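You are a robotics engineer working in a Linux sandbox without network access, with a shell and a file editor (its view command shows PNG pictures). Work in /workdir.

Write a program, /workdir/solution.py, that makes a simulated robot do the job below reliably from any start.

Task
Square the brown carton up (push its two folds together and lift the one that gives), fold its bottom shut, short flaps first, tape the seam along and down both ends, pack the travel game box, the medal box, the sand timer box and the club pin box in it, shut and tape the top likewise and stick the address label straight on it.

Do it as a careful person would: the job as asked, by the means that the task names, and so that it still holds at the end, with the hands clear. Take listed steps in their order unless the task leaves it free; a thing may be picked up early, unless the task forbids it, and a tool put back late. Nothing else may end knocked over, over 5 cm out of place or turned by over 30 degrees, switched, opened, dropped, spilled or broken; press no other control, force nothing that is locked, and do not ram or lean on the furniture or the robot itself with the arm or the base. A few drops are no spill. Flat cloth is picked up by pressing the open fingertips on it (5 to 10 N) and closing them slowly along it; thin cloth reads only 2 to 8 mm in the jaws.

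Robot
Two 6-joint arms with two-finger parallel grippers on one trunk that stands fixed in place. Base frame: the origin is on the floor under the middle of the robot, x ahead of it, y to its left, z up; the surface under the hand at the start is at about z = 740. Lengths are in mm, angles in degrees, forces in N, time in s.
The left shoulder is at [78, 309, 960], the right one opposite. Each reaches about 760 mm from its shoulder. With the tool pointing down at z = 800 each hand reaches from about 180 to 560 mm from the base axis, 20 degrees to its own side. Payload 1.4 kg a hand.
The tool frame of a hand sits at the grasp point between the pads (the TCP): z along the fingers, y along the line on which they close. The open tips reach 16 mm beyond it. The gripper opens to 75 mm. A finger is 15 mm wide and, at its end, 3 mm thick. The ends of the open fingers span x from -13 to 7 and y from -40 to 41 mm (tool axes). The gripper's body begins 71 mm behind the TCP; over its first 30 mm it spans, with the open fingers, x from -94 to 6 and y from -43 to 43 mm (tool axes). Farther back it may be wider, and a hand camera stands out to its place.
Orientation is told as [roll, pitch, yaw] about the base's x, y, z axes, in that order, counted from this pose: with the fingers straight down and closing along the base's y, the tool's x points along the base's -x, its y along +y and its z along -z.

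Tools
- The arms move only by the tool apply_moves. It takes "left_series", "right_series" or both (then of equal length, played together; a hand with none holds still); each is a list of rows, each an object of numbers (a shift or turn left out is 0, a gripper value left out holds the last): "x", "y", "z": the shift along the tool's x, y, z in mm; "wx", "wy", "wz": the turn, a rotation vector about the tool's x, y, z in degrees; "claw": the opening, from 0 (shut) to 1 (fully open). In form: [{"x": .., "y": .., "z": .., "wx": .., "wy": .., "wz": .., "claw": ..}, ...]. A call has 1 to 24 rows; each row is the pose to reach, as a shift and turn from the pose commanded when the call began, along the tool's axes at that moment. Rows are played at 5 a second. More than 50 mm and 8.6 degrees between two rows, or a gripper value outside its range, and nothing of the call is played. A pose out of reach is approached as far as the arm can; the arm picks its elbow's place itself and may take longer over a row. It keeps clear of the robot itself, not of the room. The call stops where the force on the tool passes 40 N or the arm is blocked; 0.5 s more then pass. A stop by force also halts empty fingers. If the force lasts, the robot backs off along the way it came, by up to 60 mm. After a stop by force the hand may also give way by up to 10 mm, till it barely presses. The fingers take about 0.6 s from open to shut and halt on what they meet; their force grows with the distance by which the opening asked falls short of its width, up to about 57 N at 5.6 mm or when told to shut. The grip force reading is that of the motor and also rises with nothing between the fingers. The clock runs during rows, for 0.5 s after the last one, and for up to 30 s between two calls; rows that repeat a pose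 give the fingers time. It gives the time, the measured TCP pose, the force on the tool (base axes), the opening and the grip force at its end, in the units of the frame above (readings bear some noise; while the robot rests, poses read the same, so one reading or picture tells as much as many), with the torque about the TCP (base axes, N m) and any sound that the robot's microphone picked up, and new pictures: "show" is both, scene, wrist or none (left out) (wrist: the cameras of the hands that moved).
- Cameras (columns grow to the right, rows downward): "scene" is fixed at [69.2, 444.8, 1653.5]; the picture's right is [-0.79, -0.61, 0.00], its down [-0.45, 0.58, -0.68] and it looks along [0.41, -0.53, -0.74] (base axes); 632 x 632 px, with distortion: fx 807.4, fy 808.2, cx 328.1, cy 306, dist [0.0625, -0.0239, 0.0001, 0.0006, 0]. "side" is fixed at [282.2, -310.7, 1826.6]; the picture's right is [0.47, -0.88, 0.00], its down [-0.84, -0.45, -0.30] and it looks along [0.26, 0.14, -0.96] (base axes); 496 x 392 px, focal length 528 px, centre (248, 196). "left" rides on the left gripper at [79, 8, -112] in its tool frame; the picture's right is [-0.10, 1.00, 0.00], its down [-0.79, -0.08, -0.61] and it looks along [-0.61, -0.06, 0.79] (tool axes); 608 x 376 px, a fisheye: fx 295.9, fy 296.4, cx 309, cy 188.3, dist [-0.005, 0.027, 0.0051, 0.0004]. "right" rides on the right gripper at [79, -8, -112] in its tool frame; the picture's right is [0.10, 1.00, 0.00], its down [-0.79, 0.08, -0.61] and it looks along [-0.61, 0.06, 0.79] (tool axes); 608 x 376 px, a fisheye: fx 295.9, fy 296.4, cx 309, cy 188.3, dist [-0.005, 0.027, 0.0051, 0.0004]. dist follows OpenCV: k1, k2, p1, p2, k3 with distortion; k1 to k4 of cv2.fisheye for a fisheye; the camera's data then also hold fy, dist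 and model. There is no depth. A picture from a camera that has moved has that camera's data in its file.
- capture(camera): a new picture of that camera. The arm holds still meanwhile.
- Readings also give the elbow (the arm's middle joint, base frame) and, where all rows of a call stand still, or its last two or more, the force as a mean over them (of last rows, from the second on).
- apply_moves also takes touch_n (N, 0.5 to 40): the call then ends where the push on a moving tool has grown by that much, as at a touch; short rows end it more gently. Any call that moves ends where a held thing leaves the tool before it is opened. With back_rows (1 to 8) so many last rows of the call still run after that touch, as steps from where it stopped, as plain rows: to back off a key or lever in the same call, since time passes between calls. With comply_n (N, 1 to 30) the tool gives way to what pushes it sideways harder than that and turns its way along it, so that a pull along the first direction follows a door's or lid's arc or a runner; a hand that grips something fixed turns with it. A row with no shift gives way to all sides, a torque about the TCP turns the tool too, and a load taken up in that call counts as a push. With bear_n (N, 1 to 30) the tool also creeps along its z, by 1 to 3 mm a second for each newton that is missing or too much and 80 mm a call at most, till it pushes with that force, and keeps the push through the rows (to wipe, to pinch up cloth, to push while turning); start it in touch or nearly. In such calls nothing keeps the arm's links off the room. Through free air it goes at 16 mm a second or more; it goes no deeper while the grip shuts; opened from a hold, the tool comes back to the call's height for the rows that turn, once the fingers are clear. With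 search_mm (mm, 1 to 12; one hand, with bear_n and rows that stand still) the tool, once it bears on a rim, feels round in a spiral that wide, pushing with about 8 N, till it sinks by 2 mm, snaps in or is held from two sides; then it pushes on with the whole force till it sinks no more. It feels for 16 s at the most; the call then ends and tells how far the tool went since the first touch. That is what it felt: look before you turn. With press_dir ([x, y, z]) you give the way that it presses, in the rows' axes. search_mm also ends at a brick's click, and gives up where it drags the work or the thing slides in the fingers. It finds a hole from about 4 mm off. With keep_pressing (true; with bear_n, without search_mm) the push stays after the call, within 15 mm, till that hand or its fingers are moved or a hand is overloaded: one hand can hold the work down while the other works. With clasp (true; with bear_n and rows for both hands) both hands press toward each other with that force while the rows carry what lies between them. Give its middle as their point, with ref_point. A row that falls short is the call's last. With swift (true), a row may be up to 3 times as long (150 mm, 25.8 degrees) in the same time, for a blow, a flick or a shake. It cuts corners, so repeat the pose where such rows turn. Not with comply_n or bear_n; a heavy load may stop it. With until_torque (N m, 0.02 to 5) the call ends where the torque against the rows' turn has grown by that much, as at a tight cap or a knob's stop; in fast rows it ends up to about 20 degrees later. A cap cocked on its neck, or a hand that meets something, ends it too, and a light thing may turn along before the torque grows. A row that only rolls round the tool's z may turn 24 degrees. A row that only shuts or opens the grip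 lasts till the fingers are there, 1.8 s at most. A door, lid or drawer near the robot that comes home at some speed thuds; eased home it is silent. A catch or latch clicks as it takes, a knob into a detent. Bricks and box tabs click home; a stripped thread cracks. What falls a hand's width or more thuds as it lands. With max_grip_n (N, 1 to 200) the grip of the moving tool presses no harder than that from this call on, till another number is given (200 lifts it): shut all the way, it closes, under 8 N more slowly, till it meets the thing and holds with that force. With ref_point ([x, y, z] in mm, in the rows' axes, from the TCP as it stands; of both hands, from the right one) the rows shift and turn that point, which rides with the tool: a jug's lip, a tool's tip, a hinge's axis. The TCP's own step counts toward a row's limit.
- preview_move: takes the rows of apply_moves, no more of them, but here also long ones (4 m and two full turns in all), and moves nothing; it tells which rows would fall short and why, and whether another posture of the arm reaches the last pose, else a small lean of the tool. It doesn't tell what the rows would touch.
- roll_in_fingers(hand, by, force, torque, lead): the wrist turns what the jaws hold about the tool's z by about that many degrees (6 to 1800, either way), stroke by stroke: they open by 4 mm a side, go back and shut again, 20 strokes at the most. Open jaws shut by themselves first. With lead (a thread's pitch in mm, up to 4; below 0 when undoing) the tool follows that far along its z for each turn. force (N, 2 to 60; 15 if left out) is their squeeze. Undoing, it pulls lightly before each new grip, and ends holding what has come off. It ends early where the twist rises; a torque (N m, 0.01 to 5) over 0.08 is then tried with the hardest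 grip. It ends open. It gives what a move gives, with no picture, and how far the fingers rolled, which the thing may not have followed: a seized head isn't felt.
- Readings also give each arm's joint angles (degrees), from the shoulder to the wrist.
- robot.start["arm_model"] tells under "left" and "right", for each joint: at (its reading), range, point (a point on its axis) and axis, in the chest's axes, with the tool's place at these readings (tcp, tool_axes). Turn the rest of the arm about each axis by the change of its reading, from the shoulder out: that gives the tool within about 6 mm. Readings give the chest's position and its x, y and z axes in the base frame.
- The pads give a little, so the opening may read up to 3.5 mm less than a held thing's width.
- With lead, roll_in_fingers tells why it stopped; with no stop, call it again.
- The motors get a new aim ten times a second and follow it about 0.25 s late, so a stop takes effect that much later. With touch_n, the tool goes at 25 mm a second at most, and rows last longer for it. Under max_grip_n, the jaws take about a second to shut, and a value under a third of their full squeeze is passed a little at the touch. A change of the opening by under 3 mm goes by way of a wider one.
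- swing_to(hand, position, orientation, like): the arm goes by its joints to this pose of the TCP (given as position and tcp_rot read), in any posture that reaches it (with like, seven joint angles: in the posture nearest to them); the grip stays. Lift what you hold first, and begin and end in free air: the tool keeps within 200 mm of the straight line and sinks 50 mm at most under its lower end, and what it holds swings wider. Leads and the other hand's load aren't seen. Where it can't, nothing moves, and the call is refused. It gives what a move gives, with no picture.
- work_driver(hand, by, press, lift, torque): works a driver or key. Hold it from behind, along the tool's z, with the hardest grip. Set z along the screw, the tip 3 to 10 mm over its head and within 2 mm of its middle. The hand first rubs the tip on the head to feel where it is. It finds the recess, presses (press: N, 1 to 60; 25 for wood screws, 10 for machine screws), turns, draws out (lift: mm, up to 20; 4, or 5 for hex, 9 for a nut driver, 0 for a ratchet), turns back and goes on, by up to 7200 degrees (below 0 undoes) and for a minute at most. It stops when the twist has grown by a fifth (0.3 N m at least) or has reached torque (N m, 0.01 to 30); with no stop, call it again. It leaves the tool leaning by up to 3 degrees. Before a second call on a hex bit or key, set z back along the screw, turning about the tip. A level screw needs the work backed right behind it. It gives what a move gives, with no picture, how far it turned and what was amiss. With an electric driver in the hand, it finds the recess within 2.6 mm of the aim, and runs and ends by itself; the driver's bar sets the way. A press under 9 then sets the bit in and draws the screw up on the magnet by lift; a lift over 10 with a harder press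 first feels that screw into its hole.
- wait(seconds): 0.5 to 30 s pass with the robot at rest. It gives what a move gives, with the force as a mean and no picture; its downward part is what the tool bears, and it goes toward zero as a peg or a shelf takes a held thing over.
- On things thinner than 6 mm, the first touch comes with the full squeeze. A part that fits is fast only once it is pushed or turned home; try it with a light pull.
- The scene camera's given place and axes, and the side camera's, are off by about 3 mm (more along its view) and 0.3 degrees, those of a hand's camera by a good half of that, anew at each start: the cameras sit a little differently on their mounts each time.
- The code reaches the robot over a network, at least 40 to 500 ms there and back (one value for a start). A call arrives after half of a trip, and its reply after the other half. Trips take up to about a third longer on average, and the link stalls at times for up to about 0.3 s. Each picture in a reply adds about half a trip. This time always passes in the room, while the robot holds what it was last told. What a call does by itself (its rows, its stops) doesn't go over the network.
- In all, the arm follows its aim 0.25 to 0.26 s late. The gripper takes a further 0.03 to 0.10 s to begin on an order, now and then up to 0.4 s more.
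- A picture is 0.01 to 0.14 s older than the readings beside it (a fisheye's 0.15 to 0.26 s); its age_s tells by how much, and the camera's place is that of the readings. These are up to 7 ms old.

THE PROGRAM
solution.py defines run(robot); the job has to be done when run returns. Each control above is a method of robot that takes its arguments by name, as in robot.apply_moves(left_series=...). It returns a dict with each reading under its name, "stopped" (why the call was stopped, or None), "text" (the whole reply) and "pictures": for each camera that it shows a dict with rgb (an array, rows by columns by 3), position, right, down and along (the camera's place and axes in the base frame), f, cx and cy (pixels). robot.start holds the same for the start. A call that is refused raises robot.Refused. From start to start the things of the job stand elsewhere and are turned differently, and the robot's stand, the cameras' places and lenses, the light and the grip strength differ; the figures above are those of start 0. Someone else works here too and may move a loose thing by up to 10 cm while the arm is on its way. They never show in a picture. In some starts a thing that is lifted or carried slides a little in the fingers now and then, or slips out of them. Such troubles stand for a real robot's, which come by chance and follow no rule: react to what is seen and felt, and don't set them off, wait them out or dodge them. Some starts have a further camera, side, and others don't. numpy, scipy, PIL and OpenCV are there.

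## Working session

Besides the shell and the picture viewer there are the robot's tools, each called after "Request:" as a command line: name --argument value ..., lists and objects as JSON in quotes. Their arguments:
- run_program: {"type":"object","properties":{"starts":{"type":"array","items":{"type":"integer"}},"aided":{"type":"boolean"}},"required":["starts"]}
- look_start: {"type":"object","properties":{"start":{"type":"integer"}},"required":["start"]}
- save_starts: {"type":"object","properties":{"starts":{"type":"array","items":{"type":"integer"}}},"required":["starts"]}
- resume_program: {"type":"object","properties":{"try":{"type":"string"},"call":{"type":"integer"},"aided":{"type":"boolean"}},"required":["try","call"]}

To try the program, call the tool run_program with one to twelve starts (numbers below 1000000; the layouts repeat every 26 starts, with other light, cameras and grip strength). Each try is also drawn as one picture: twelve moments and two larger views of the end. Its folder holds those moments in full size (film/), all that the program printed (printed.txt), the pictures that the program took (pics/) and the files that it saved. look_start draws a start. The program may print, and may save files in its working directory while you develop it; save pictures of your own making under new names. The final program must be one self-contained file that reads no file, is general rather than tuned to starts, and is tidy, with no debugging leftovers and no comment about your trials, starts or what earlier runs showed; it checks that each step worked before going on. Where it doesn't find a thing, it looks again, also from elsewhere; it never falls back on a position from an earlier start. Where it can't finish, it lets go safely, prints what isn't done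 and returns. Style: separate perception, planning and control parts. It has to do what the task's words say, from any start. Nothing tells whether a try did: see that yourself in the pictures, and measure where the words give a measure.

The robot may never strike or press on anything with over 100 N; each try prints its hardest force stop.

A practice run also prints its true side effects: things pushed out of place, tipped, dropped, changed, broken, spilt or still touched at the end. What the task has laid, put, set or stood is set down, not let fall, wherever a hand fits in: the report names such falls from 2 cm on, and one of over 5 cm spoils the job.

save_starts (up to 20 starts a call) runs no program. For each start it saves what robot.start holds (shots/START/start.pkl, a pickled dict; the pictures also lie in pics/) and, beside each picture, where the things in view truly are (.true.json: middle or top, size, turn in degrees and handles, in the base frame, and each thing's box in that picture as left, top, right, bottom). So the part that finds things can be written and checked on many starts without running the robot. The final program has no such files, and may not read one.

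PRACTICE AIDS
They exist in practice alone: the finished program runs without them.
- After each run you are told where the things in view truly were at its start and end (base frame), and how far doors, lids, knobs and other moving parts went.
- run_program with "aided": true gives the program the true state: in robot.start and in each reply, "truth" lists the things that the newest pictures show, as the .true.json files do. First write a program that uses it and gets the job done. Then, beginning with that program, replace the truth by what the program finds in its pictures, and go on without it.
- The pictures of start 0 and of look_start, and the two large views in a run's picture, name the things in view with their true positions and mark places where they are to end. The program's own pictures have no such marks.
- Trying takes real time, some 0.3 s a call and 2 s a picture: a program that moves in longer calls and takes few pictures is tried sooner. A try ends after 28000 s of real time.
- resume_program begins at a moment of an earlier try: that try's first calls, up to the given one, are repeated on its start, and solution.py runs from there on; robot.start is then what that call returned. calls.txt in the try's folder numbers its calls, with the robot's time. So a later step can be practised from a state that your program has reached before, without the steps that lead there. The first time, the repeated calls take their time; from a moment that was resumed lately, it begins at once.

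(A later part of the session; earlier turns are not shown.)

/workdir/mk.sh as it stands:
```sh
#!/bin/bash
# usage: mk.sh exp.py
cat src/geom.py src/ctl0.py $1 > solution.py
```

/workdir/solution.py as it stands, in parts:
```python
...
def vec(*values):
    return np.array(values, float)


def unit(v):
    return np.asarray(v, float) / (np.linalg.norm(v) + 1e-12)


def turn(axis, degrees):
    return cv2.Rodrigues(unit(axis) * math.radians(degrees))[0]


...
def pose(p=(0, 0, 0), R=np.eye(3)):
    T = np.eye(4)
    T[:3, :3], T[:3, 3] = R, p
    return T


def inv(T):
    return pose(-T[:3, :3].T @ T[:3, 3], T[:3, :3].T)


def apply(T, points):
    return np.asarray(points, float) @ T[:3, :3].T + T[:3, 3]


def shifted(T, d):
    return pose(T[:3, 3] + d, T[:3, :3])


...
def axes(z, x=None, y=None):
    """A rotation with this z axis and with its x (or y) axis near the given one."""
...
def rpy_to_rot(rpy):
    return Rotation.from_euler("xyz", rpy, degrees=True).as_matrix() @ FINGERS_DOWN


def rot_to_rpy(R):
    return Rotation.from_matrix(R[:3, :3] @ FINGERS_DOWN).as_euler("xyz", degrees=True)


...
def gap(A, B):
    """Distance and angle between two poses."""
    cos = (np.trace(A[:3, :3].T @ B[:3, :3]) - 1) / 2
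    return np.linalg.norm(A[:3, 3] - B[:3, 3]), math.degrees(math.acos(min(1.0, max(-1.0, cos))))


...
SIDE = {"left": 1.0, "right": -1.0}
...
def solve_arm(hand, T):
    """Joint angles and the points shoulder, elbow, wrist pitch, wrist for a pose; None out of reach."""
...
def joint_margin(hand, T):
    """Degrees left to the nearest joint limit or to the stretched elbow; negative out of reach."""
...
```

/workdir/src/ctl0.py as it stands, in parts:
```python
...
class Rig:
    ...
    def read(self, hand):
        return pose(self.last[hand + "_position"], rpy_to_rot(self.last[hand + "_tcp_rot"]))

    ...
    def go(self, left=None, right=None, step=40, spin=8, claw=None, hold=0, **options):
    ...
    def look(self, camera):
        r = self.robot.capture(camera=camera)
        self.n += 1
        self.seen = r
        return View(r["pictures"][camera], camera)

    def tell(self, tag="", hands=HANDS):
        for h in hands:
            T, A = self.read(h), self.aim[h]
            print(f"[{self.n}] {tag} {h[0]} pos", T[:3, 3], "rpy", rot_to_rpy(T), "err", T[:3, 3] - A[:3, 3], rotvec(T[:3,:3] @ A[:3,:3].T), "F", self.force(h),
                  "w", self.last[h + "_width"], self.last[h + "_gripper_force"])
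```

```bash
cd /workdir; ls -R runs/004_start19 | head -40; head -c 2500 runs/004_start19/printed.txt; cat runs/004_start19/calls.txt | cut -c1-300
```

```text
runs/004_start19:
calls.txt
film
film.png
pics
printed.txt
solution.py

runs/004_start19/film:
00_0s.png
01_0s.png
02_0s.png
03_3s.png
04_3s.png
05_3s.png
06_3s.png
07_3s.png
08_3s.png
09_4s.png
10_4s.png
11_4s.png

runs/004_start19/pics:
000_left.json
000_left.png
000_right.json
000_right.png
000_scene.json
000_scene.png
000_side.json
000_side.png
001_right.json
001_right.png
002_scene.json
002_scene.png
/workdir/runs/004_start19 ['.link', 'solution.py', 'printed.txt', 'pics']
['Refused', 'start']
time: 2.9
left_position: [318.4, 100.8, 955.8]
left_tcp_rot: [-0.7, -0.3, -0.2]
left_wrist_force: [0.0, -0.8, 0.2]
left_torque: [0.02, -0.01, 0.0]
left_width: 74.9
left_gripper_force: 0.1
left_joint angles: [33.2, 19.4, 0.0, 87.2, 72.8, 89.6, 33.1]
left_elbow: [150.0, 241.0, 1209.0]
right_position: [378.7, -560.6, 901.2]
right_tcp_rot: [-0.6, 0.0, -0.3]
right_wrist_force: [-5.6, 4.6, -1.3]
right_torque: [-0.04, -0.02, -0.02]
right_width: 74.9
right_gripper_force: 0.1
right_joint angles: [-35.5, 41.2, 0.0, 66.6, 71.9, 90.5, -35.3]
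right_elbow: [218.1, -413.0, 1159.1]
right joints allow a turn about the tool's z of: [160.0, -80.0]
chest position: [0.1, 0.0, 959.9]
chest axes: [[1.0, 0.0, 0.0], [0.0, 1.0, 0.0], [0.0, 0.0, 1.0]]
dict_keys(['stopped', 'text', 'time', 'left_position', 'left_tcp_rot', 'left_wrist_force', 'left_torque', 'left_width', 'left_gripper_force', 'left_joint angles', 'left_elbow', 'right_position', 'right_tcp_rot', 'right_wrist_force', 'right_torque', 'right_width', 'right_gripper_force', 'right_joint angles', 'right_elbow', "right joints allow a turn about the tool's z of", 'chest position', 'chest axes', 'truth', 'pictures'])
[1]  l pos [318.4 100.8 955.8] rpy [-0.7 -0.3 -0.2] err [ 0.  -0.1  0.1] [0. 0. 0.] F [ 0.  -0.8  0.2] w 74.9 0.1
[1]  r pos [ 378.7 -560.6  901.2] rpy [-0.6  0.  -0.3] err [-1.3 -0.6  1.2] [-0.6  0.  -0.3] F [-5.6  4.6 -1.3] w 74.9 0.1
{'name': 'travel game box', 'centre': [277.0, 9.0, 757.0], 'size': [115.0, 52.0, 34.0], 'yaw': -129.0, 'tilt': 0, 'foot_top_z': [740.0, 774.0]}
{'name': 'medal box', 'centre': [562.0, -93.0, 753.0], 'size': [56.0, 50.0, 26.0], 'yaw': -63.0, 'tilt': 0, 'foot_top_z': [740.0, 766.0]}
{'name': 'sand timer box', 'centre': [274.0, 145.0, 757.0], 'size': [85.0, 34.0, 34.0], 'yaw': 165.0, 'tilt': 0, 'foot_top_z': [740.0, 774.0]}
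{'name': 'club pin box', 'centre': [452.0, 147.0, 752.0], 'size': [60.0, 40.0, 24.0], 'yaw': -104.0, 'tilt': 0, 'foot_top_z': [740.0, 764.0]}
{'name': 'address label', 'centre': [526.0, 70.0, 815.0], 'size': [64.0, 96.0, 0.0], 'yaw': -90.0, 'tilt': 0, 'foot_top_z': [814.0, 816.0]}
{'name': 'red tape gun', 'centre': [414.0, -586.0, 769.0], 'size': [307.0, 125.0, 58.0], 'yaw': 10.0, 'tilt': 0, 'foot_top_z': [740.0, 798.0], 'handles': [[325.0, -619.0, 769.0]]}
{'name': 'label feeder', 'centre': [561.0, 70.0, 777.0], 'size': [120.0, 118.0, 75.0], 'yaw': -90.0, 'tilt': 0, 'foot1 2.9 s apply_moves
2 3.3 s capture
```

```bash
cd /workdir; cat >> src/ctl0.py <<'EOF'

CAMERA_IN_TOOL = {h: pose([79, 8 * s, -112], axes([-0.6087, -0.061 * s, 0.791], x=[-0.098 * s, 0.995, 0])) for h, s in SIDE.items()}
HAND_POINTS = np.array([[0,40,16],[0,-40,16],[-94,43,-71],[-94,-43,-71],[6,43,-71],[6,-43,-71],[95,0,-112],[-44,0,-200]],float)
def viewpoint(hand, eye, target, floor=810, prefer=None):
    best=None
    for off in ([0,0],[0,-15],[15,-15],[-15,-15],[0,-28],[30,-20],[-30,-20]):
      for a in range(0,360,10):
        R = axes(vec(*target)-vec(*eye), x=[0.01,1,0]) @ turn(Z,a) @ turn(Y,off[0]) @ turn(X,off[1])
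        T = pose(eye,R) @ inv(CAMERA_IN_TOOL[hand])
        m = joint_margin(hand,T)
        low = apply(T,HAND_POINTS)[:,2].min()
        s = min(m,15)-max(0,floor-low)*2-np.hypot(*off)*0.1
        if prefer is not None: s-=gap(T,prefer)[1]*0.02
        if best is None or s>best[0]: best=(s,T)
    return best

def truth(r):
    return {t['name'].replace('brown carton','c').strip():t for t in r.get('truth',[])}
def show_truth(r, keys=None):
    T=truth(r); out=[]
    for n,t in T.items():
        if keys and not any(k in n for k in keys): continue
        if 'now' in t: out.append(f"{n[2:]}={t['now']:.0f}")
        elif 'inside' not in n: out.append(f"{n}@{[int(v) for v in t['centre']]} yaw {t['yaw']:.0f} tilt {t['tilt']} z{[int(v) for v in t['foot_top_z']]}")
    print('   T:', '; '.join(out))
EOF
cat > exp/e1.py <<'EOF'
def run(robot):
    g = Rig(robot)
    g.go(right=pose([380,-560,900], rpy_to_rot([0,0,0])))
    for eye,t in (([545,-590,920],[545,-590,790]),([540,-480,900],[545,-590,780]),([600,-520,900],[550,-590,780]),([520,-660,900],[550,-590,780]),([450,-590,960],[450,-590,780]),([330,-600,940],[330,-600,780]),([330,-520,880],[380,-610,770])):
        s,T = viewpoint("right",eye,t,floor=812,prefer=g.aim["right"])
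        print(eye,s,T[:3,3],rot_to_rpy(T))
        if s>0:
            g.go(right=[shifted(g.aim["right"],[0,0,20]),shifted(T,[0,0,20]),T], hold=2, show="wrist"); g.tell(hands=["right"])
EOF
./mk.sh exp/e1.py; python3 - <<'EOF'
exec(open('/workdir/solution.py').read())
P=None
for eye,t in (([545,-590,920],[545,-590,790]),([540,-480,900],[545,-590,780]),([600,-520,900],[550,-590,780]),([520,-660,900],[550,-590,780]),([450,-590,960],[450,-590,780]),([330,-600,940],[330,-600,780]),([330,-520,880],[380,-610,770])):
        s,T = viewpoint("right",eye,t,floor=812,prefer=P);P=T
        print(eye,s,T[:3,3],rot_to_rpy(T))
EOF
```

```text
[545, -590, 920] -52.32993173923278 [ 545.5 -530.6  796.2] [-1.   9.7 83.7]
[540, -480, 900] 9.179237443802645 [ 512.1 -601.3  842. ] [  27.1  -22.7 -130.9]
[600, -520, 900] 4.515130341439806 [ 559.3 -640.2  847.7] [  44.6  -14.3 -150.3]
[520, -660, 900] -5.1352430231932615 [ 593.8 -559.2  843. ] [-44.7 -17.7  89.7]
[450, -590, 960] 11.14822476164821 [ 460.8 -531.6  836.2] [-1.   9.7 73.7]
[330, -600, 940] -12.529931739272001 [ 350.8 -544.4  816.2] [-1.   9.7 63.7]
[330, -520, 880] 9.739611909116565 [ 402.6 -624.9  829.3] [ -6.2 -33.2 -53.5]
```

```bash
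cd /workdir; cat > exp/e1.py <<'EOF'
def run(robot):
    g = Rig(robot)
    g.go(right=pose([380,-560,900], rpy_to_rot([0,0,0])))
    for eye,t in (([330,-520,880],[380,-610,770]),([540,-480,900],[545,-590,780]),([600,-520,900],[550,-590,780]),([540,-540,925],[545,-590,790]),([450,-590,960],[450,-590,780]),([510,-650,915],[550,-590,780])):
        s,T = viewpoint("right",eye,t,floor=812,prefer=g.aim["right"])
        print(eye,s,T[:3,3],rot_to_rpy(T))
        if s>0:
            mid=pose([380,-500,900], rpy_to_rot([0,0,0]))
            way=[shifted(g.aim["right"],[-30,10,20])]+([mid] if gap(T,g.aim["right"])[1]>90 else [])+[shifted(T,[-30,10,20]),T]
            g.go(right=way, hold=2); g.tell(hands=["right"]); g.look("right")
EOF
./mk.sh exp/e1.py; cat > v.py <<'EOF'
#!/usr/bin/env python3
"""v.py RUN pattern [cols] [scale] [start:stop]: montage of pictures of a run"""
import sys,glob,cv2,numpy as np,os
run=sorted(glob.glob('/workdir/runs/*'))[-1] if sys.argv[1]=='l' else glob.glob(f'/workdir/runs/{int(sys.argv[1]):03d}_*')[0]
fs=[]
for p in sys.argv[2].split(','): fs+=sorted(glob.glob(f'{run}/{p}'))
cols=int(sys.argv[3]) if len(sys.argv)>3 else 3
sc=float(sys.argv[4]) if len(sys.argv)>4 else 1
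if len(sys.argv)>5: fs=eval('fs[%s]'%sys.argv[5])
ims=[]
for f in fs:
    im=cv2.imread(f);im=cv2.resize(im,None,fx=sc,fy=sc,interpolation=cv2.INTER_AREA if sc<1 else cv2.INTER_CUBIC)
    cv2.putText(im,os.path.basename(f)[:-4],(4,14),0,.5,(0,0,255),1);ims.append(im)
rows=[ims[i:i+cols] for i in range(0,len(ims),cols)]
rows=[np.hstack([np.pad(i,((0,max(j.shape[0] for j in r)-i.shape[0]),(0,0),(0,0))) for i in r]) for r in rows]
W=max(r.shape[1] for r in rows)
out=np.vstack([np.pad(r,((0,0),(0,W-r.shape[1]),(0,0))) for r in rows])
cv2.imwrite('/workdir/view/a.jpg',out,[cv2.IMWRITE_JPEG_QUALITY,92]);print(run,len(fs),out.shape)
EOF
chmod +x v.py
```

```text
(no output)
```

Request:
run_program --starts '[19]'

```text
start 19: the program ran to its end; ended at 26 s after 12 calls; force stops 0; side effects: none; picture: runs/005_start19/film.png
truly, at the start (base frame, mm): brown carton middle [385.0, -185.0, 742.0], turned -90.0 degrees; travel game box middle [277.0, 9.0, 757.0], turned -129.0 degrees; brown carton inside top [340.0, -185.0, 818.0], turned -90.0 degrees; medal box middle [562.0, -93.0, 753.0], turned -63.0 degrees; sand timer box middle [274.0, 145.0, 757.0], turned 165.0 degrees; club pin box middle [452.0, 147.0, 752.0], turned -104.0 degrees; address label middle [526.0, 70.0, 815.0], turned -90.0 degrees; brown carton left bottom flap middle [300.0, -150.0, 748.0], turned to 0.0 degrees (shut 90.0, open 0.0); brown carton front bottom flap middle [296.0, -185.0, 742.0], turned to 0.0 degrees (shut 90.0, open 0.0); brown carton left wall middle [385.0, -150.0, 748.0], turned to 2.0 degrees (shut 90.0, open 0.0); label feeder middle [561.0, 70.0, 777.0], turned -90.0 degrees; brown carton left top flap middle [470.0, -150.0, 748.0],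 turned to 0.0 degrees (shut 90.0, open 0.0); brown carton back bottom flap middle [296.0, -335.0, 751.0], turned to 0.0 degrees (shut 90.0, open 0.0); brown carton front top flap middle [474.0, -185.0, 742.0], turned to 0.0 degrees (shut 90.0, open 0.0); brown carton back wall middle [385.0, -335.0, 751.0], turned to 178.0 degrees (shut 90.0, open 0.0); brown carton right bottom flap middle [300.0, -370.0, 744.0], turned to -0.0 degrees (shut 90.0, open 0.0)
truly, at the end (base frame, mm): brown carton middle [385.0, -185.0, 742.0], turned -90.0 degrees; travel game box middle [277.0, 9.0, 757.0], turned -129.0 degrees; brown carton inside top [340.0, -185.0, 818.0], turned -90.0 degrees; medal box middle [562.0, -93.0, 753.0], turned -63.0 degrees; sand timer box middle [274.0, 145.0, 757.0], turned 165.0 degrees; club pin box middle [452.0, 147.0, 752.0], turned -104.0 degrees; address label middle [526.0, 70.0, 815.0], turned -90.0 degrees; red tape gun middle [414.0, -586.0, 769.0], turned 10.0 degrees; brown carton right top flap middle [470.0, -370.0, 744.0], turned to -0.0 degrees (shut 90.0, open 0.0); brown carton back top flap middle [474.0, -335.0, 751.0], turned to 0.0 degrees (shut 90.0, open 0.0); brown carton right wall middle [385.0, -370.0, 744.0], turned to 2.0 degrees (shut 90.0, open 0.0); label feeder middle [561.0, 70.0, 777.0], turned -90.0 degrees; brown carton back wall middle [385.0, -335.0, 751.0], turned to 178.0 degrees (shut 90.0, open 0.0); brown carton left bottom flap middle [300.0, -150.0, 748.0], turned to 0.0 degrees (shut 90.0, open 0.0); brown carton left wall middle [385.0, -150.0, 748.0], turned to 2.0 degrees (shut 90.0, open 0.0); leaflet middle [779.0, -260.0, 873.0], turned -90.0 degrees
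truly, parts that move: brown carton left bottom flap turns from 90 (shut) to 0 (open) degrees: 0 at the start, 0 to 0 on the way, 0 at the end; brown carton front bottom flap turns from 90 (shut) to 0 (open) degrees: 0 at the start, 0 to 0 on the way, 0 at the end; brown carton left wall turns from 90 (shut) to 0 (open) degrees: 2 at the start, 2 to 2 on the way, 2 at the end; brown carton left top flap turns from 90 (shut) to 0 (open) degrees: 0 at the start, 0 to 0 on the way, 0 at the end; brown carton back bottom flap turns from 90 (shut) to 0 (open) degrees: 0 at the start, 0 to 0 on the way, 0 at the end; brown carton front top flap turns from 90 (shut) to 0 (open) degrees: 0 at the start, 0 to 0 on the way, 0 at the end; brown carton back wall turns from 90 (shut) to 0 (open) degrees: 178 at the start, 178 to 178 on the way, 178 at the end; brown carton right bottom flap turns from 90 (shut) to 0 (open) degrees: -0 at the start, -0 to -0 on the way, -0 at the end
[330, -520, 880] 10.918833590208802 [ 402.6 -624.9  829.3] [ -6.2 -33.2 -53.5]
[2]  r pos [ 400.2 -624.5  830.3] rpy [ -6.2 -33.  -53.4] err [-2.4  0.4  1. ] [0.1 0.1 0.1] F [-1.4  0.8  0.5] w 74.9 0.1
[540, -480, 900] 11.217237534814846 [ 531.1 -606.6  847.7] [  14.5  -30.2 -110.4]
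[4]  r pos [ 529.1 -608.8  849.8] rpy [  14.8  -30.1 -110.6] err [-2.  -2.2  2.1] [-0.  -0.2 -0.1] F [-2.9  0.6 -0.9] w 74.9 0.1
[600, -520, 900] 4.131625065544304 [ 559.3 -640.2  847.7] [  44.6  -14.3 -150.3]
[6]  r pos [ 557.1 -641.6  851.1] rpy [  44.7  -14.1 -150.5] err [-2.2 -1.4  3.4] [ 0.  -0.2 -0.1] F [-2.5  0.7  0.4] w 74.9 0.0
[540, -540, 925] -0.5559048859965683 [ 565.6 -648.9  845.4] [  43.4    2.8 -124.5]
[450, -590, 960] 11.175240459372905 [ 404.2 -627.8  836.2] [  -1.     9.7 -146.3]
[8]  r pos [ 402.7 -629.7  838.7] rpy [  -0.5    9.3 -146.1] err [-1.5 -1.9  2.5] [-0.6  0.   0.1] F [-1.3  1.6 -0.9] w 74.9 0.0
[510, -650, 915] 7.500967628454012 [ 589.2 -558.   850.8] [-47.4 -11.6  88.7]
[11]  r pos [ 586.8 -558.9  851.6] rpy [-47.5 -11.5  88.3] err [-2.4 -0.9  0.8] [-0.1 -0.1 -0.4] F [-1.7  0.7 -0.2] w 74.9 0.0
```

```bash
cd /workdir; ./v.py l 'pics/*right.png' 2 1.5 1:
```

```text
/workdir/runs/005_start19 5 (1692, 1824, 3)
```

View /workdir/view/a.jpg

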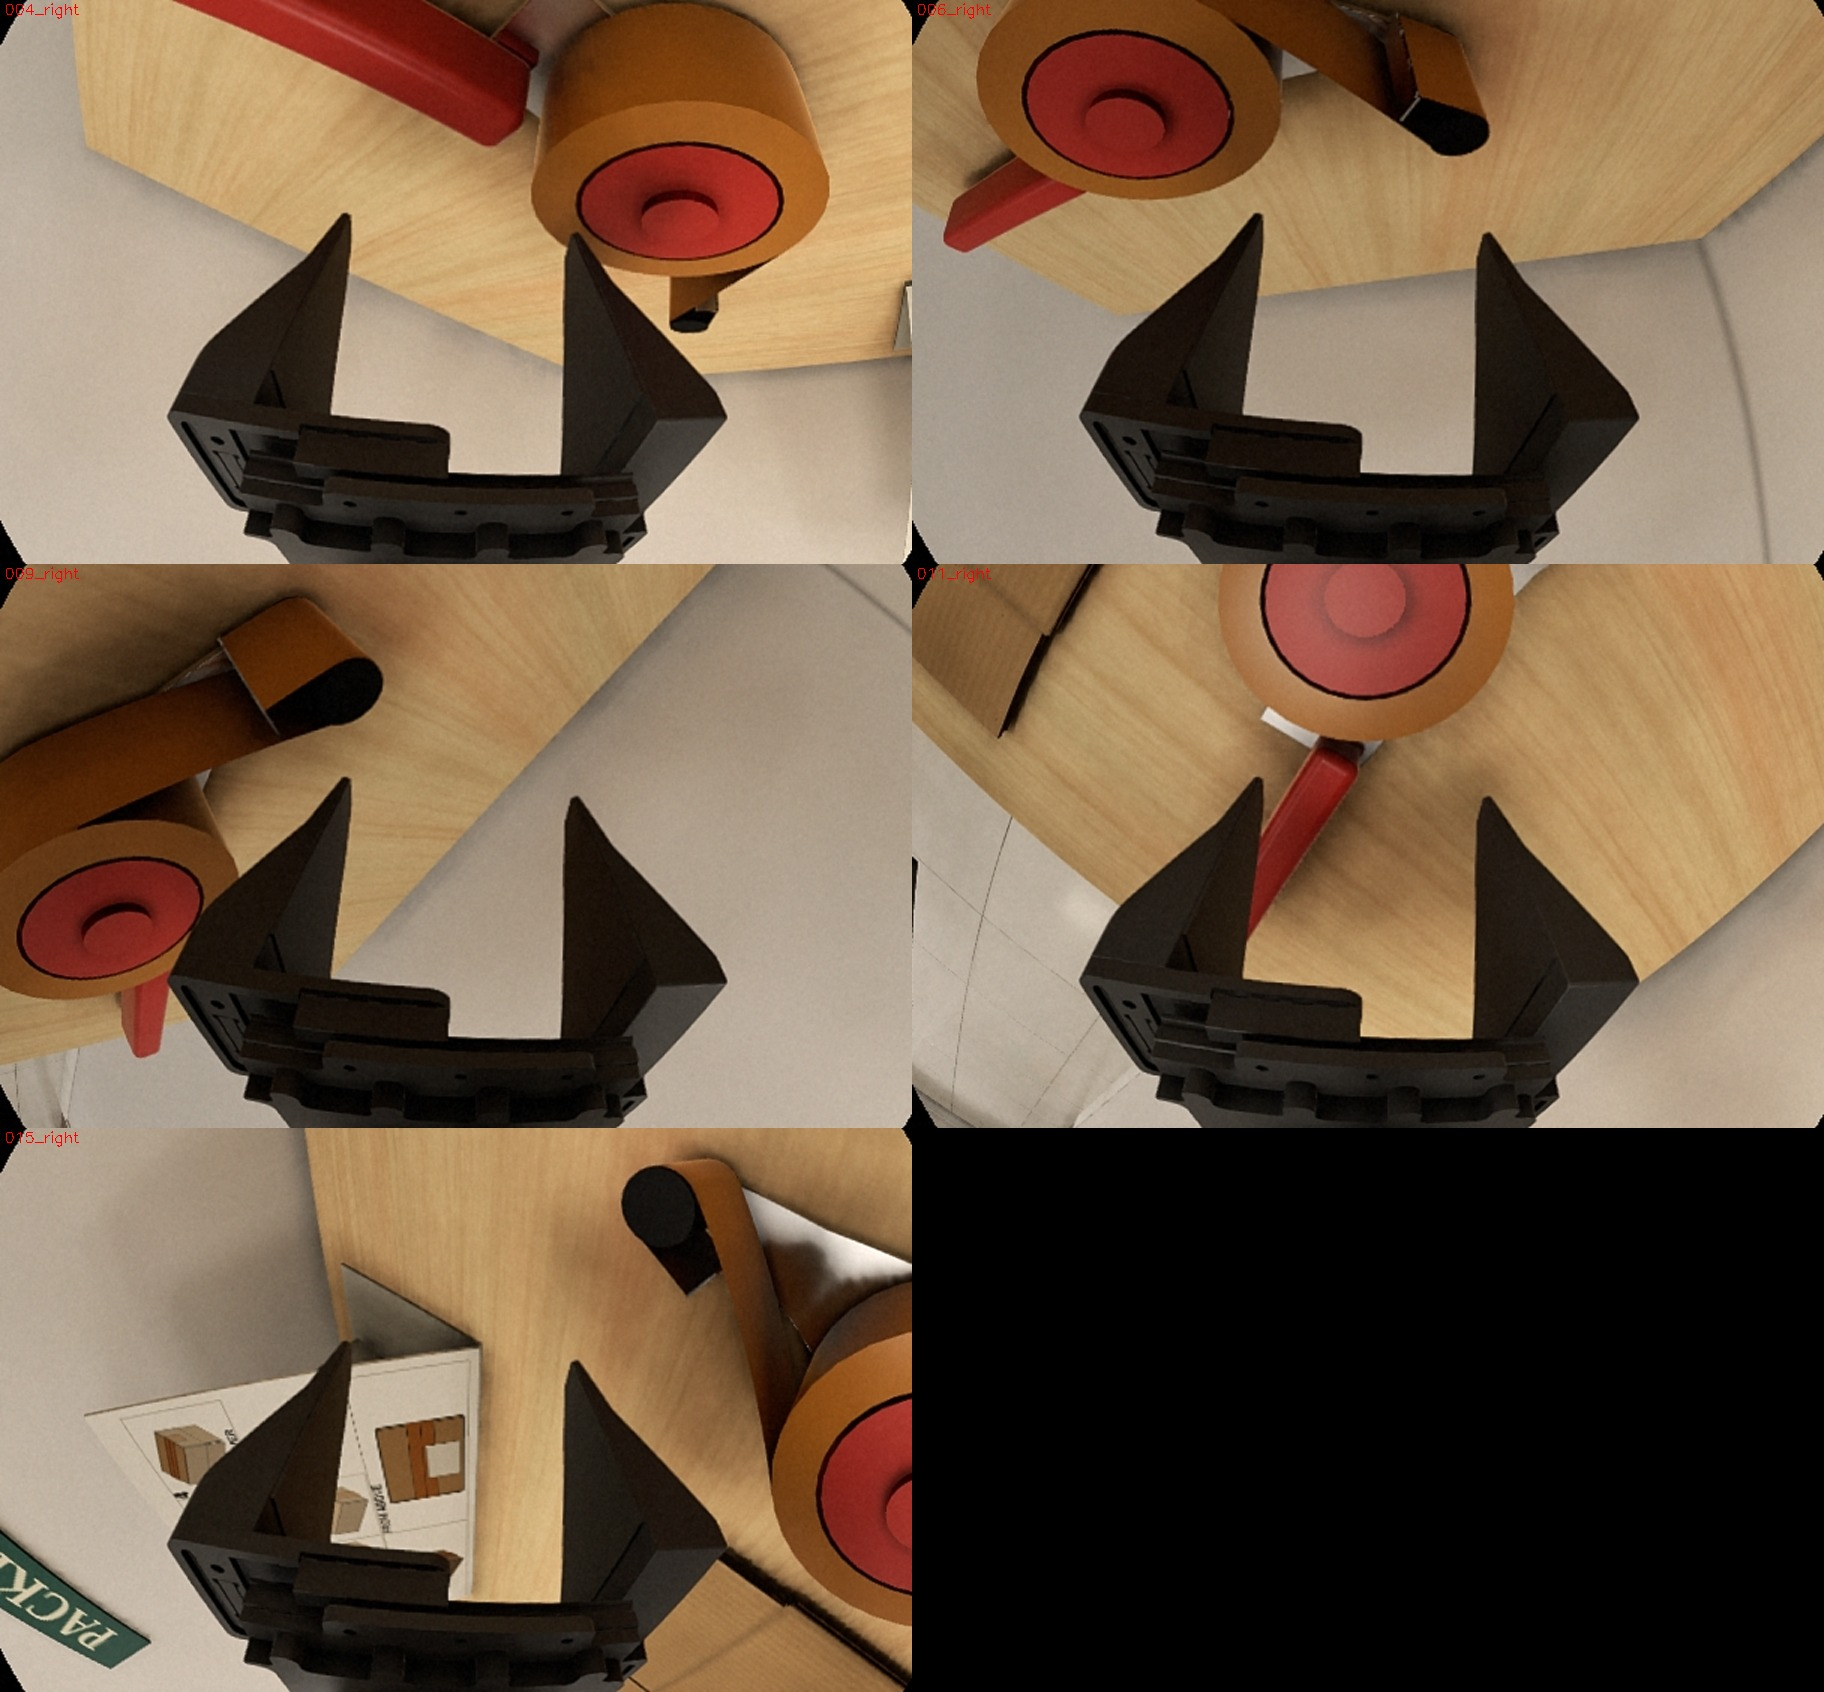

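```bash
cd /workdir; cat >> src/ctl0.py <<'EOF'

TIP = vec(0, 0, 16)
def tip_pose(p, z, x=None, y=None, point=TIP):
    R = axes(z, x=x, y=y)
    return pose(vec(*p) - R @ point, R)
EOF
cat > exp/e2.py <<'EOF'
def run(robot):
    g = Rig(robot)
    cx, yl, yp = 385, -75, -295
    zl = unit([0.25,-0.8,-0.75]); zr = unit([0.1,0.8,-0.7])
    L = lambda y,z: tip_pose([cx,y,z], zl, x=[0,0,1])
    R = lambda y,z: tip_pose([cx,y,z], zr, x=[0,0,1])
    for h,T in (("left",L(-60,800)),("left",L(-70,742)),("right",R(-470,742)),("right",R(-290,880))): print(h, solve_arm(h,T)[0])
    g.go(left=[L(-60,900),L(-60,780)], right=[R(-470,900),R(-470,780)], claw={"left":0,"right":0}); g.tell("above")
    for z in (755,748,744,740,736,732):
        g.go(left=L(-60,z), right=R(-470,z), hold=2); g.tell(f"z{z}")
    g.look("scene")
    g.go(left=L(-73,738), right=R(-455,738), step=10); g.tell("in")
    g.go(right=R(-440,738), step=5); g.tell("in2");g.look("scene"); show_truth(g.seen,["wall"])
    g.go(right=R(-430,738), step=5); g.tell("in3");g.look("scene"); show_truth(g.seen,["wall"])
    a0=0
    for a in (15,45,90):
        arc=[R(yp-3-135*math.cos(math.radians(t)), 740+135*math.sin(math.radians(t))) for t in np.linspace(a0,a,6)[1:]]
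        g.go(right=arc, step=10); a0=a; g.tell(f"a{a}"); g.look("scene"); show_truth(g.seen,["wall","flap"]); print(truth(g.seen).get('c'))
    g.go(right=R(-440,880), step=10); g.look("scene"); show_truth(g.seen,["wall"])
    robot.wait(seconds=10); g.look("scene"); show_truth(g.seen,["wall"])
EOF
./mk.sh exp/e2.py; python3 - <<'EOF'
exec(open('/workdir/solution.py').read())
cx=385
zl = unit([0.25,-0.8,-0.75]); zr = unit([0.1,0.8,-0.7])
L = lambda y,z: tip_pose([cx,y,z], zl, x=[0,0,1])
R = lambda y,z: tip_pose([cx,y,z], zr, x=[0,0,1])
for h,T in (("left",L(-60,900)),("left",L(-70,742)),("right",R(-470,900)),("right",R(-470,742)),("right",R(-290,880))): print(h, solve_arm(h,T), apply(T,HAND_POINTS)[:,2], rot_to_rpy(T))
EOF
```

```text
left (array([ 36.3,  18.4, 126.8,  -7.1,  63.8, 153.8]), array([[  76.1,  288.2,  960. ],
       [ 143.2,  238.9, 1210.5],
       [ 295.8,  127. , 1043.8],
       [ 335.7,   97.7,  988.8]])) [ 900.   900.   888.   888.   962.5  962.5 1056.1 1011.2] [  0.   48.2 107.4]
left (array([ 37.6,  50.8, 126. , -39.3,  64.7, 154.9]), array([[  75.8,  287.8,  960. ],
       [ 238. ,  162.9, 1126.7],
       [ 296.2,  118.1,  885.4],
       [ 335.7,   87.7,  830.8]])) [742.  742.  730.  730.  804.5 804.5 898.1 853.2] [  0.   48.2 107.4]
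right (array([-47.8,  60.2,  54. , 102.7,  55. ,  37.4]), array([[  73.4, -314.8,  960. ],
       [ 227.4, -484.4, 1091.2],
       [ 394.2, -668.1, 1045.5],
       [ 364.3, -635.2,  986.3]])) [ 900.   900.   886.1  886.1  961.6  961.6 1055.7 1008.4] [ -0.   49.  -97.1]
right (array([-47.8,  78.3,  55.3,  83.2,  55. ,  37.4]), array([[  73.4, -314.8,  960. ],
       [ 247.2, -506.2, 1013.3],
       [ 394.2, -668.1,  887.5],
       [ 364.3, -635.2,  828.3]])) [742.  742.  728.1 728.1 803.6 803.6 897.7 850.4] [ -0.   49.  -97.1]
right (array([-27. ,  32.9, 106.4,  62.1,  44.8,  61.1]), array([[  77.8, -309.1,  960. ],
       [ 205.5, -374.2, 1181.7],
       [ 388.4, -467.5, 1035.2],
       [ 364.3, -455.2,  966.3]])) [ 880.   880.   866.1  866.1  941.6  941.6 1035.7  988.4] [ -0.   49.  -97.1]
```

```bash
cd /workdir; sed -i 's/zl, x=\[0,0,1\]/zl, x=[-1,0,0]/; s/zr, x=\[0,0,1\]/zr, x=[-1,0,0]/; s/zl = unit(\[0.25,-0.8,-0.75\]); zr = unit(\[0.1,0.8,-0.7\])/zl = unit([0.15,-0.8,-0.75]); zr = unit([0.25,0.75,-0.7])/' exp/e2.py; ./mk.sh exp/e2.py;  python3 - <<'EOF'
exec(open('/workdir/solution.py').read())
cx=385
zl = unit([0.15,-0.8,-0.75]); zr = unit([0.25,0.75,-0.7])
L = lambda y,z: tip_pose([cx,y,z], zl, x=[-1,0,0])
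R = lambda y,z: tip_pose([cx,y,z], zr, x=[-1,0,0])
for h,T in (("left",L(-60,900)),("left",L(-70,742)),("right",R(-470,900)),("right",R(-470,742)),("right",R(-290,880))): print(h, solve_arm(h,T)[0], apply(T,HAND_POINTS)[:,2], rot_to_rpy(T))
EOF
```

```text
left [ 33.1  26.7 102.7  13.8  57.9  47.4] [ 870.8  929.2  936.3  999.   927.   989.8  977.9 1050.4] [-47.1  -5.3   5.7]
left [ 34.2  49.6 107.7 -14.7  58.6  48.5] [712.8 771.2 778.3 841.  769.  831.8 819.9 892.4] [-47.1  -5.3   5.7]
right [-43.4  52.   58.1  95.4  47.3 -47.6] [ 929.2  870.8 1004.3  941.4  988.1  925.3  969.5 1050.3] [ 47.8  -9.3 -10.1]
right [-43.4  66.4  68.1  71.   47.3 -47.6] [771.2 712.8 846.3 783.4 830.1 767.3 811.5 892.3] [ 47.8  -9.3 -10.1]
right [-21.4  24.6 107.1  51.6  41.6 -16.9] [ 909.2  850.8  984.3  921.4  968.1  905.3  949.5 1030.3] [ 47.8  -9.3 -10.1]
```

Request:
run_program --starts '[19]' --aided true

```text
start 19: the program ran to its end; ended at 40 s after 23 calls; force stops 0; side effects: none; picture: runs/006_start19/film.png
truly, at the start (base frame, mm): brown carton middle [385.0, -185.0, 742.0], turned -90.0 degrees; travel game box middle [277.0, 9.0, 757.0], turned -129.0 degrees; brown carton inside top [340.0, -185.0, 818.0], turned -90.0 degrees; medal box middle [562.0, -93.0, 753.0], turned -63.0 degrees; sand timer box middle [274.0, 145.0, 757.0], turned 165.0 degrees; club pin box middle [452.0, 147.0, 752.0], turned -104.0 degrees; address label middle [526.0, 70.0, 815.0], turned -90.0 degrees; brown carton left bottom flap middle [300.0, -150.0, 748.0], turned to 0.0 degrees (shut 90.0, open 0.0); brown carton front bottom flap middle [296.0, -185.0, 742.0], turned to 0.0 degrees (shut 90.0, open 0.0); brown carton left wall middle [385.0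, -150.0, 748.0], turned to 2.0 degrees (shut 90.0, open 0.0); label feeder middle [561.0, 70.0, 777.0], turned -90.0 degrees; brown carton left top flap middle [470.0, -150.0, 748.0], turned to 0.0 degrees (shut 90.0, open 0.0); brown carton back bottom flap middle [296.0, -335.0, 751.0], turned to 0.0 degrees (shut 90.0, open 0.0); brown carton front top flap middle [474.0, -185.0, 742.0], turned to 0.0 degrees (shut 90.0, open 0.0); brown carton back wall middle [385.0, -335.0, 751.0], turned to 178.0 degrees (shut 90.0, open 0.0); brown carton right bottom flap middle [300.0, -370.0, 744.0], turned to -0.0 degrees (shut 90.0, open 0.0)
truly, at the end (base frame, mm): brown carton middle [385.0, -185.0, 742.0], turned -90.0 degrees; travel game box middle [277.0, 9.0, 757.0], turned -129.0 degrees; brown carton inside top [340.0, -185.0, 818.0], turned -90.0 degrees; medal box middle [562.0, -93.0, 753.0], turned -63.0 degrees; sand timer box middle [274.0, 145.0, 757.0], turned 165.0 degrees; club pin box middle [452.0, 147.0, 752.0], turned -104.0 degrees; address label middle [526.0, 70.0, 815.0], turned -90.0 degrees; brown carton left wall middle [385.0, -150.0, 748.0], turned to 2.0 degrees (shut 90.0, open 0.0); brown carton left top flap middle [470.0, -150.0, 748.0], turned to 0.0 degrees (shut 90.0, open 0.0); brown carton left bottom flap middle [300.0, -150.0, 748.0], turned to 0.0 degrees (shut 90.0, open 0.0); brown carton front top flap middle [474.0, -185.0, 742.0], turned to 0.0 degrees (shut 90.0, open 0.0); brown carton front bottom flap middle [296.0, -185.0, 742.0], turned to 0.0 degrees (shut 90.0, open 0.0); label feeder middle [561.0, 70.0, 777.0], turned -90.0 degrees; brown carton back wall middle [385.0, -335.0, 751.0], turned to 178.0 degrees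 (shut 90.0, open 0.0); brown carton right wall middle [385.0, -370.0, 744.0], turned to 2.0 degrees (shut 90.0, open 0.0); brown carton back bottom flap middle [296.0, -335.0, 751.0], turned to 0.0 degrees (shut 90.0, open 0.0)
truly, parts that move: brown carton left bottom flap turns from 90 (shut) to 0 (open) degrees: 0 at the start, 0 to 0 on the way, 0 at the end; brown carton front bottom flap turns from 90 (shut) to 0 (open) degrees: 0 at the start, 0 to 0 on the way, 0 at the end; brown carton left wall turns from 90 (shut) to 0 (open) degrees: 2 at the start, 2 to 2 on the way, 2 at the end; brown carton left top flap turns from 90 (shut) to 0 (open) degrees: 0 at the start, 0 to 0 on the way, 0 at the end; brown carton back bottom flap turns from 90 (shut) to 0 (open) degrees: 0 at the start, 0 to 0 on the way, 0 at the end; brown carton front top flap turns from 90 (shut) to 0 (open) degrees: 0 at the start, 0 to 0 on the way, 0 at the end; brown carton back wall turns from 90 (shut) to 0 (open) degrees: 178 at the start, 178 to 178 on the way, 178 at the end; brown carton right bottom flap turns from 90 (shut) to 0 (open) degrees: -0 at the start, -0 to -0 on the way, -0 at the end
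 373.5 -447.2  871.8] rpy [44.4 -8.8 -9.1] err [ -7.7  19.2 123.2] [-3.2  1.   0.5] F [ 3.  -3.7 -0.9] w 0.0 39.3
[10] in2 l pos [383.2 -60.7 871.2] rpy [-47.3  -5.5   5.6] err [  0.4   0.7 122.4] [-0.2 -0.2 -0.1] F [-1.3  1.2 -0.4] w 0.0 40.3
[10] in2 r pos [ 374.2 -432.3  870.5] rpy [44.4 -8.8 -9.1] err [ -7.   19.1 121.9] [-3.2  1.   0.5] F [ 1.2 -2.4  0.3] w 0.0 39.8
   T: right wall=2; left wall=2; back wall=178
[12] in3 l pos [383.3 -60.8 871.2] rpy [-47.3  -5.5   5.6] err [  0.5   0.6 122.4] [-0.2 -0.2 -0.1] F [-1.   1.5 -0.3] w 0.0 39.6
[12] in3 r pos [ 374.1 -422.5  870.1] rpy [44.4 -8.8 -9.2] err [ -7.1  18.9 121.5] [-3.2  1.1  0.4] F [ 3.  -4.5 -1.1] w 0.0 39.4
   T: right wall=2; back wall=178; left wall=2
[14] a15 l pos [383.3 -60.8 871.2] rpy [-47.3  -5.5   5.6] err [  0.5   0.6 122.4] [-0.2 -0.2 -0.1] F [-0.5  1.   0. ] w 0.0 39.9
[14] a15 r pos [ 374.3 -418.3  905.5] rpy [44.3 -8.7 -9.3] err [ -6.9  21.5 120. ] [-3.3  1.2  0.3] F [-0.1 -0.9 -0.9] w 0.0 40.1
   T: left wall=2; right wall=2; left top flap=0; back wall=178; left bottom flap=0; right bottom flap=-0; back bottom flap=0; front top flap=0; back top flap=0
{'name': 'brown carton', 'centre': [385.0, -185.0, 742.0], 'size': [220.0, 101.0, 4.0], 'yaw': -90.0, 'tilt': 0, 'foot_top_z': [740.0, 743.0]}
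[16] a45 l pos [383.3 -60.9 871.2] rpy [-47.3  -5.5   5.6] err [  0.5   0.5 122.4] [-0.2 -0.2 -0.1] F [-0.7  1.   0.4] w 0.0 39.7
[16] a45 r pos [ 376.6 -381.8  964.9] rpy [44.1 -9.  -9.3] err [ -4.6  23.  118.8] [-3.5  0.9  0.2] F [ 3.1 -3.3  0.6] w 0.0 39.8
   T: left wall=2; left top flap=0; left bottom flap=0; front top flap=0; front bottom flap=0; back wall=178; right wall=2; back bottom flap=0; right bottom flap=-0
{'name': 'brown carton', 'centre': [385.0, -185.0, 742.0], 'size': [220.0, 101.0, 4.0], 'yaw': -90.0, 'tilt': 0, 'foot_top_z': [740.0, 743.0]}
[18] a90 l pos [383.3 -61.  871.2] rpy [-47.3  -5.5   5.6] err [  0.5   0.4 122.4] [-0.2 -0.2 -0.1] F [-0.6  0.8  0. ] w 0.0 39.5
[18] a90 r pos [ 376.4 -282.9  999.7] rpy [44.1 -8.8 -9.4] err [ -4.8  26.5 114.1] [-3.5  1.1  0.1] F [ 2.3 -2.8  1. ] w 0.0 40.0
   T: left wall=2; left top flap=0; left bottom flap=0; front top flap=0; front bottom flap=0; back wall=178; back bottom flap=0; right wall=2
{'name': 'brown carton', 'centre': [385.0, -185.0, 742.0], 'size': [220.0, 101.0, 4.0], 'yaw': -90.0, 'tilt': 0, 'foot_top_z': [740.0, 743.0]}
   T: left wall=2; back wall=178; right wall=2
   T: left wall=2; back wall=178; right wall=2
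```

```bash
cd /workdir; cat runs/006*/printed.txt | head -c 7000; ./v.py l 'pics/*scene.png' 4 0.75 1:
```

```text
left [ 33.1  39.2 109.3  -5.4  57.9  47.4]
left [ 34.2  49.6 107.7 -14.7  58.6  48.5]
right [-43.4  66.4  68.1  71.   47.3 -47.6]
right [-21.4  24.6 107.1  51.6  41.6 -16.9]
  margin right -7.4
[1] above l pos [384.  -46.9 913.5] rpy [-46.8  -5.6   5.9] err [  1.2   1.5 122.7] [ 0.3 -0.2  0.2] F [-2.7  2.3  0.7] w 0.0 39.7
[1] above r pos [ 375.4 -457.6  917.4] rpy [44.2 -9.  -9. ] err [ -5.8  23.8 126.8] [-3.5  0.9  0.5] F [-1.3  0.7  0.3] w 0.0 40.3
[2] z755 l pos [384.  -47.9 888.2] rpy [-46.8  -5.5   5.9] err [  1.2   0.5 122.4] [ 0.3 -0.1  0.2] F [ 0.2  0.5 -0.1] w 0.0 39.5
[2] z755 r pos [ 376.3 -460.6  893.6] rpy [44.1 -9.2 -9.1] err [ -4.9  20.8 128. ] [-3.6  0.7  0.4] F [0.7 0.1 1. ] w 0.0 39.4
[3] z748 l pos [384.2 -47.8 881.7] rpy [-46.8  -5.5   5.9] err [  1.4   0.6 122.9] [ 0.3 -0.1  0.2] F [-0.9  1.4  1.3] w 0.0 39.3
[3] z748 r pos [ 375.4 -460.3  887.2] rpy [44.2 -9.2 -9.1] err [ -5.8  21.1 128.6] [-3.5  0.7  0.4] F [-0.1  0.8  0.6] w 0.0 39.9
[4] z744 l pos [384.  -47.6 878.1] rpy [-46.8  -5.5   5.9] err [  1.2   0.8 123.3] [ 0.3 -0.1  0.2] F [0.4 0.6 0. ] w 0.0 40.2
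[4] z744 r pos [ 375.6 -461.   883.1] rpy [44.1 -9.3 -9. ] err [ -5.6  20.4 128.5] [-3.6  0.6  0.5] F [0.1 0.7 0.9] w 0.0 39.6
[5] z740 l pos [384.6 -48.3 873.8] rpy [-46.8  -5.5   5.9] err [  1.8   0.1 123. ] [ 0.3 -0.1  0.2] F [0.5 1.2 0.8] w 0.0 40.0
[5] z740 r pos [ 374.8 -460.5  879.3] rpy [44.2 -9.2 -9.1] err [ -6.4  20.9 128.7] [-3.5  0.7  0.4] F [0.3 0.7 0.1] w 0.0 40.1
[6] z736 l pos [384.1 -48.2 870.2] rpy [-46.8  -5.5   5.9] err [  1.3   0.2 123.4] [ 0.3 -0.1  0.2] F [0.7 1.  0.5] w 0.0 39.8
[6] z736 r pos [ 374.9 -461.   874.9] rpy [44.2 -9.2 -9.1] err [ -6.3  20.4 128.3] [-3.5  0.7  0.4] F [ 0.8  0.5 -0.1] w 0.0 39.9
[7] z732 l pos [384.4 -47.7 865.7] rpy [-46.8  -5.5   5.9] err [  1.6   0.7 122.9] [ 0.3 -0.1  0.2] F [-0.7  0.1  3.5] w 0.0 40.1
[7] z732 r pos [ 375.7 -461.9  871.2] rpy [44.1 -9.4 -9. ] err [ -5.5  19.5 128.6] [-3.6  0.5  0.5] F [-0.2  0.4  0.7] w 0.0 39.3
[9] in l pos [383.1 -60.8 871. ] rpy [-47.2  -5.4   5.6] err [  0.3   0.6 122.2] [-0.1 -0.1 -0.1] F [-1.7  0.3  0.8] w 0.0 39.7
[9] in r pos [ 373.5 -447.2  871.8] rpy [44.4 -8.8 -9.1] err [ -7.7  19.2 123.2] [-3.2  1.   0.5] F [ 3.  -3.7 -0.9] w 0.0 39.3
[10] in2 l pos [383.2 -60.7 871.2] rpy [-47.3  -5.5   5.6] err [  0.4   0.7 122.4] [-0.2 -0.2 -0.1] F [-1.3  1.2 -0.4] w 0.0 40.3
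[10] in2 r pos [ 374.2 -432.3  870.5] rpy [44.4 -8.8 -9.1] err [ -7.   19.1 121.9] [-3.2  1.   0.5] F [ 1.2 -2.4  0.3] w 0.0 39.8
   T: right wall=2; left wall=2; back wall=178
[12] in3 l pos [383.3 -60.8 871.2] rpy [-47.3  -5.5   5.6] err [  0.5   0.6 122.4] [-0.2 -0.2 -0.1] F [-1.   1.5 -0.3] w 0.0 39.6
[12] in3 r pos [ 374.1 -422.5  870.1] rpy [44.4 -8.8 -9.2] err [ -7.1  18.9 121.5] [-3.2  1.1  0.4] F [ 3.  -4.5 -1.1] w 0.0 39.4
   T: right wall=2; back wall=178; left wall=2
[14] a15 l pos [383.3 -60.8 871.2] rpy [-47.3  -5.5   5.6] err [  0.5   0.6 122.4] [-0.2 -0.2 -0.1] F [-0.5  1.   0. ] w 0.0 39.9
[14] a15 r pos [ 374.3 -418.3  905.5] rpy [44.3 -8.7 -9.3] err [ -6.9  21.5 120. ] [-3.3  1.2  0.3] F [-0.1 -0.9 -0.9] w 0.0 40.1
   T: left wall=2; right wall=2; left top flap=0; back wall=178; left bottom flap=0; right bottom flap=-0; back bottom flap=0; front top flap=0; back top flap=0
{'name': 'brown carton', 'centre': [385.0, -185.0, 742.0], 'size': [220.0, 101.0, 4.0], 'yaw': -90.0, 'tilt': 0, 'foot_top_z': [740.0, 743.0]}
[16] a45 l pos [383.3 -60.9 871.2] rpy [-47.3  -5.5   5.6] err [  0.5   0.5 122.4] [-0.2 -0.2 -0.1] F [-0.7  1.   0.4] w 0.0 39.7
[16] a45 r pos [ 376.6 -381.8  964.9] rpy [44.1 -9.  -9.3] err [ -4.6  23.  118.8] [-3.5  0.9  0.2] F [ 3.1 -3.3  0.6] w 0.0 39.8
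   T: left wall=2; left top flap=0; left bottom flap=0; front top flap=0; front bottom flap=0; back wall=178; right wall=2; back bottom flap=0; right bottom flap=-0
{'name': 'brown carton', 'centre': [385.0, -185.0, 742.0], 'size': [220.0, 101.0, 4.0], 'yaw': -90.0, 'tilt': 0, 'foot_top_z': [740.0, 743.0]}
[18] a90 l pos [383.3 -61.  871.2] rpy [-47.3  -5.5   5.6] err [  0.5   0.4 122.4] [-0.2 -0.2 -0.1] F [-0.6  0.8  0. ] w 0.0 39.5
[18] a90 r pos [ 376.4 -282.9  999.7] rpy [44.1 -8.8 -9.4] err [ -4.8  26.5 114.1] [-3.5  1.1  0.1] F [ 2.3 -2.8  1. ] w 0.0 40.0
   T: left wall=2; left top flap=0; left bottom flap=0; front top flap=0; front bottom flap=0; back wall=178; back bottom flap=0; right wall=2
{'name': 'brown carton', 'centre': [385.0, -185.0, 742.0], 'size': [220.0, 101.0, 4.0], 'yaw': -90.0, 'tilt': 0, 'foot_top_z': [740.0, 743.0]}
   T: left wall=2; back wall=178; right wall=2
   T: left wall=2; back wall=178; right wall=2
/workdir/runs/006_start19 8 (948, 1896, 3)
```

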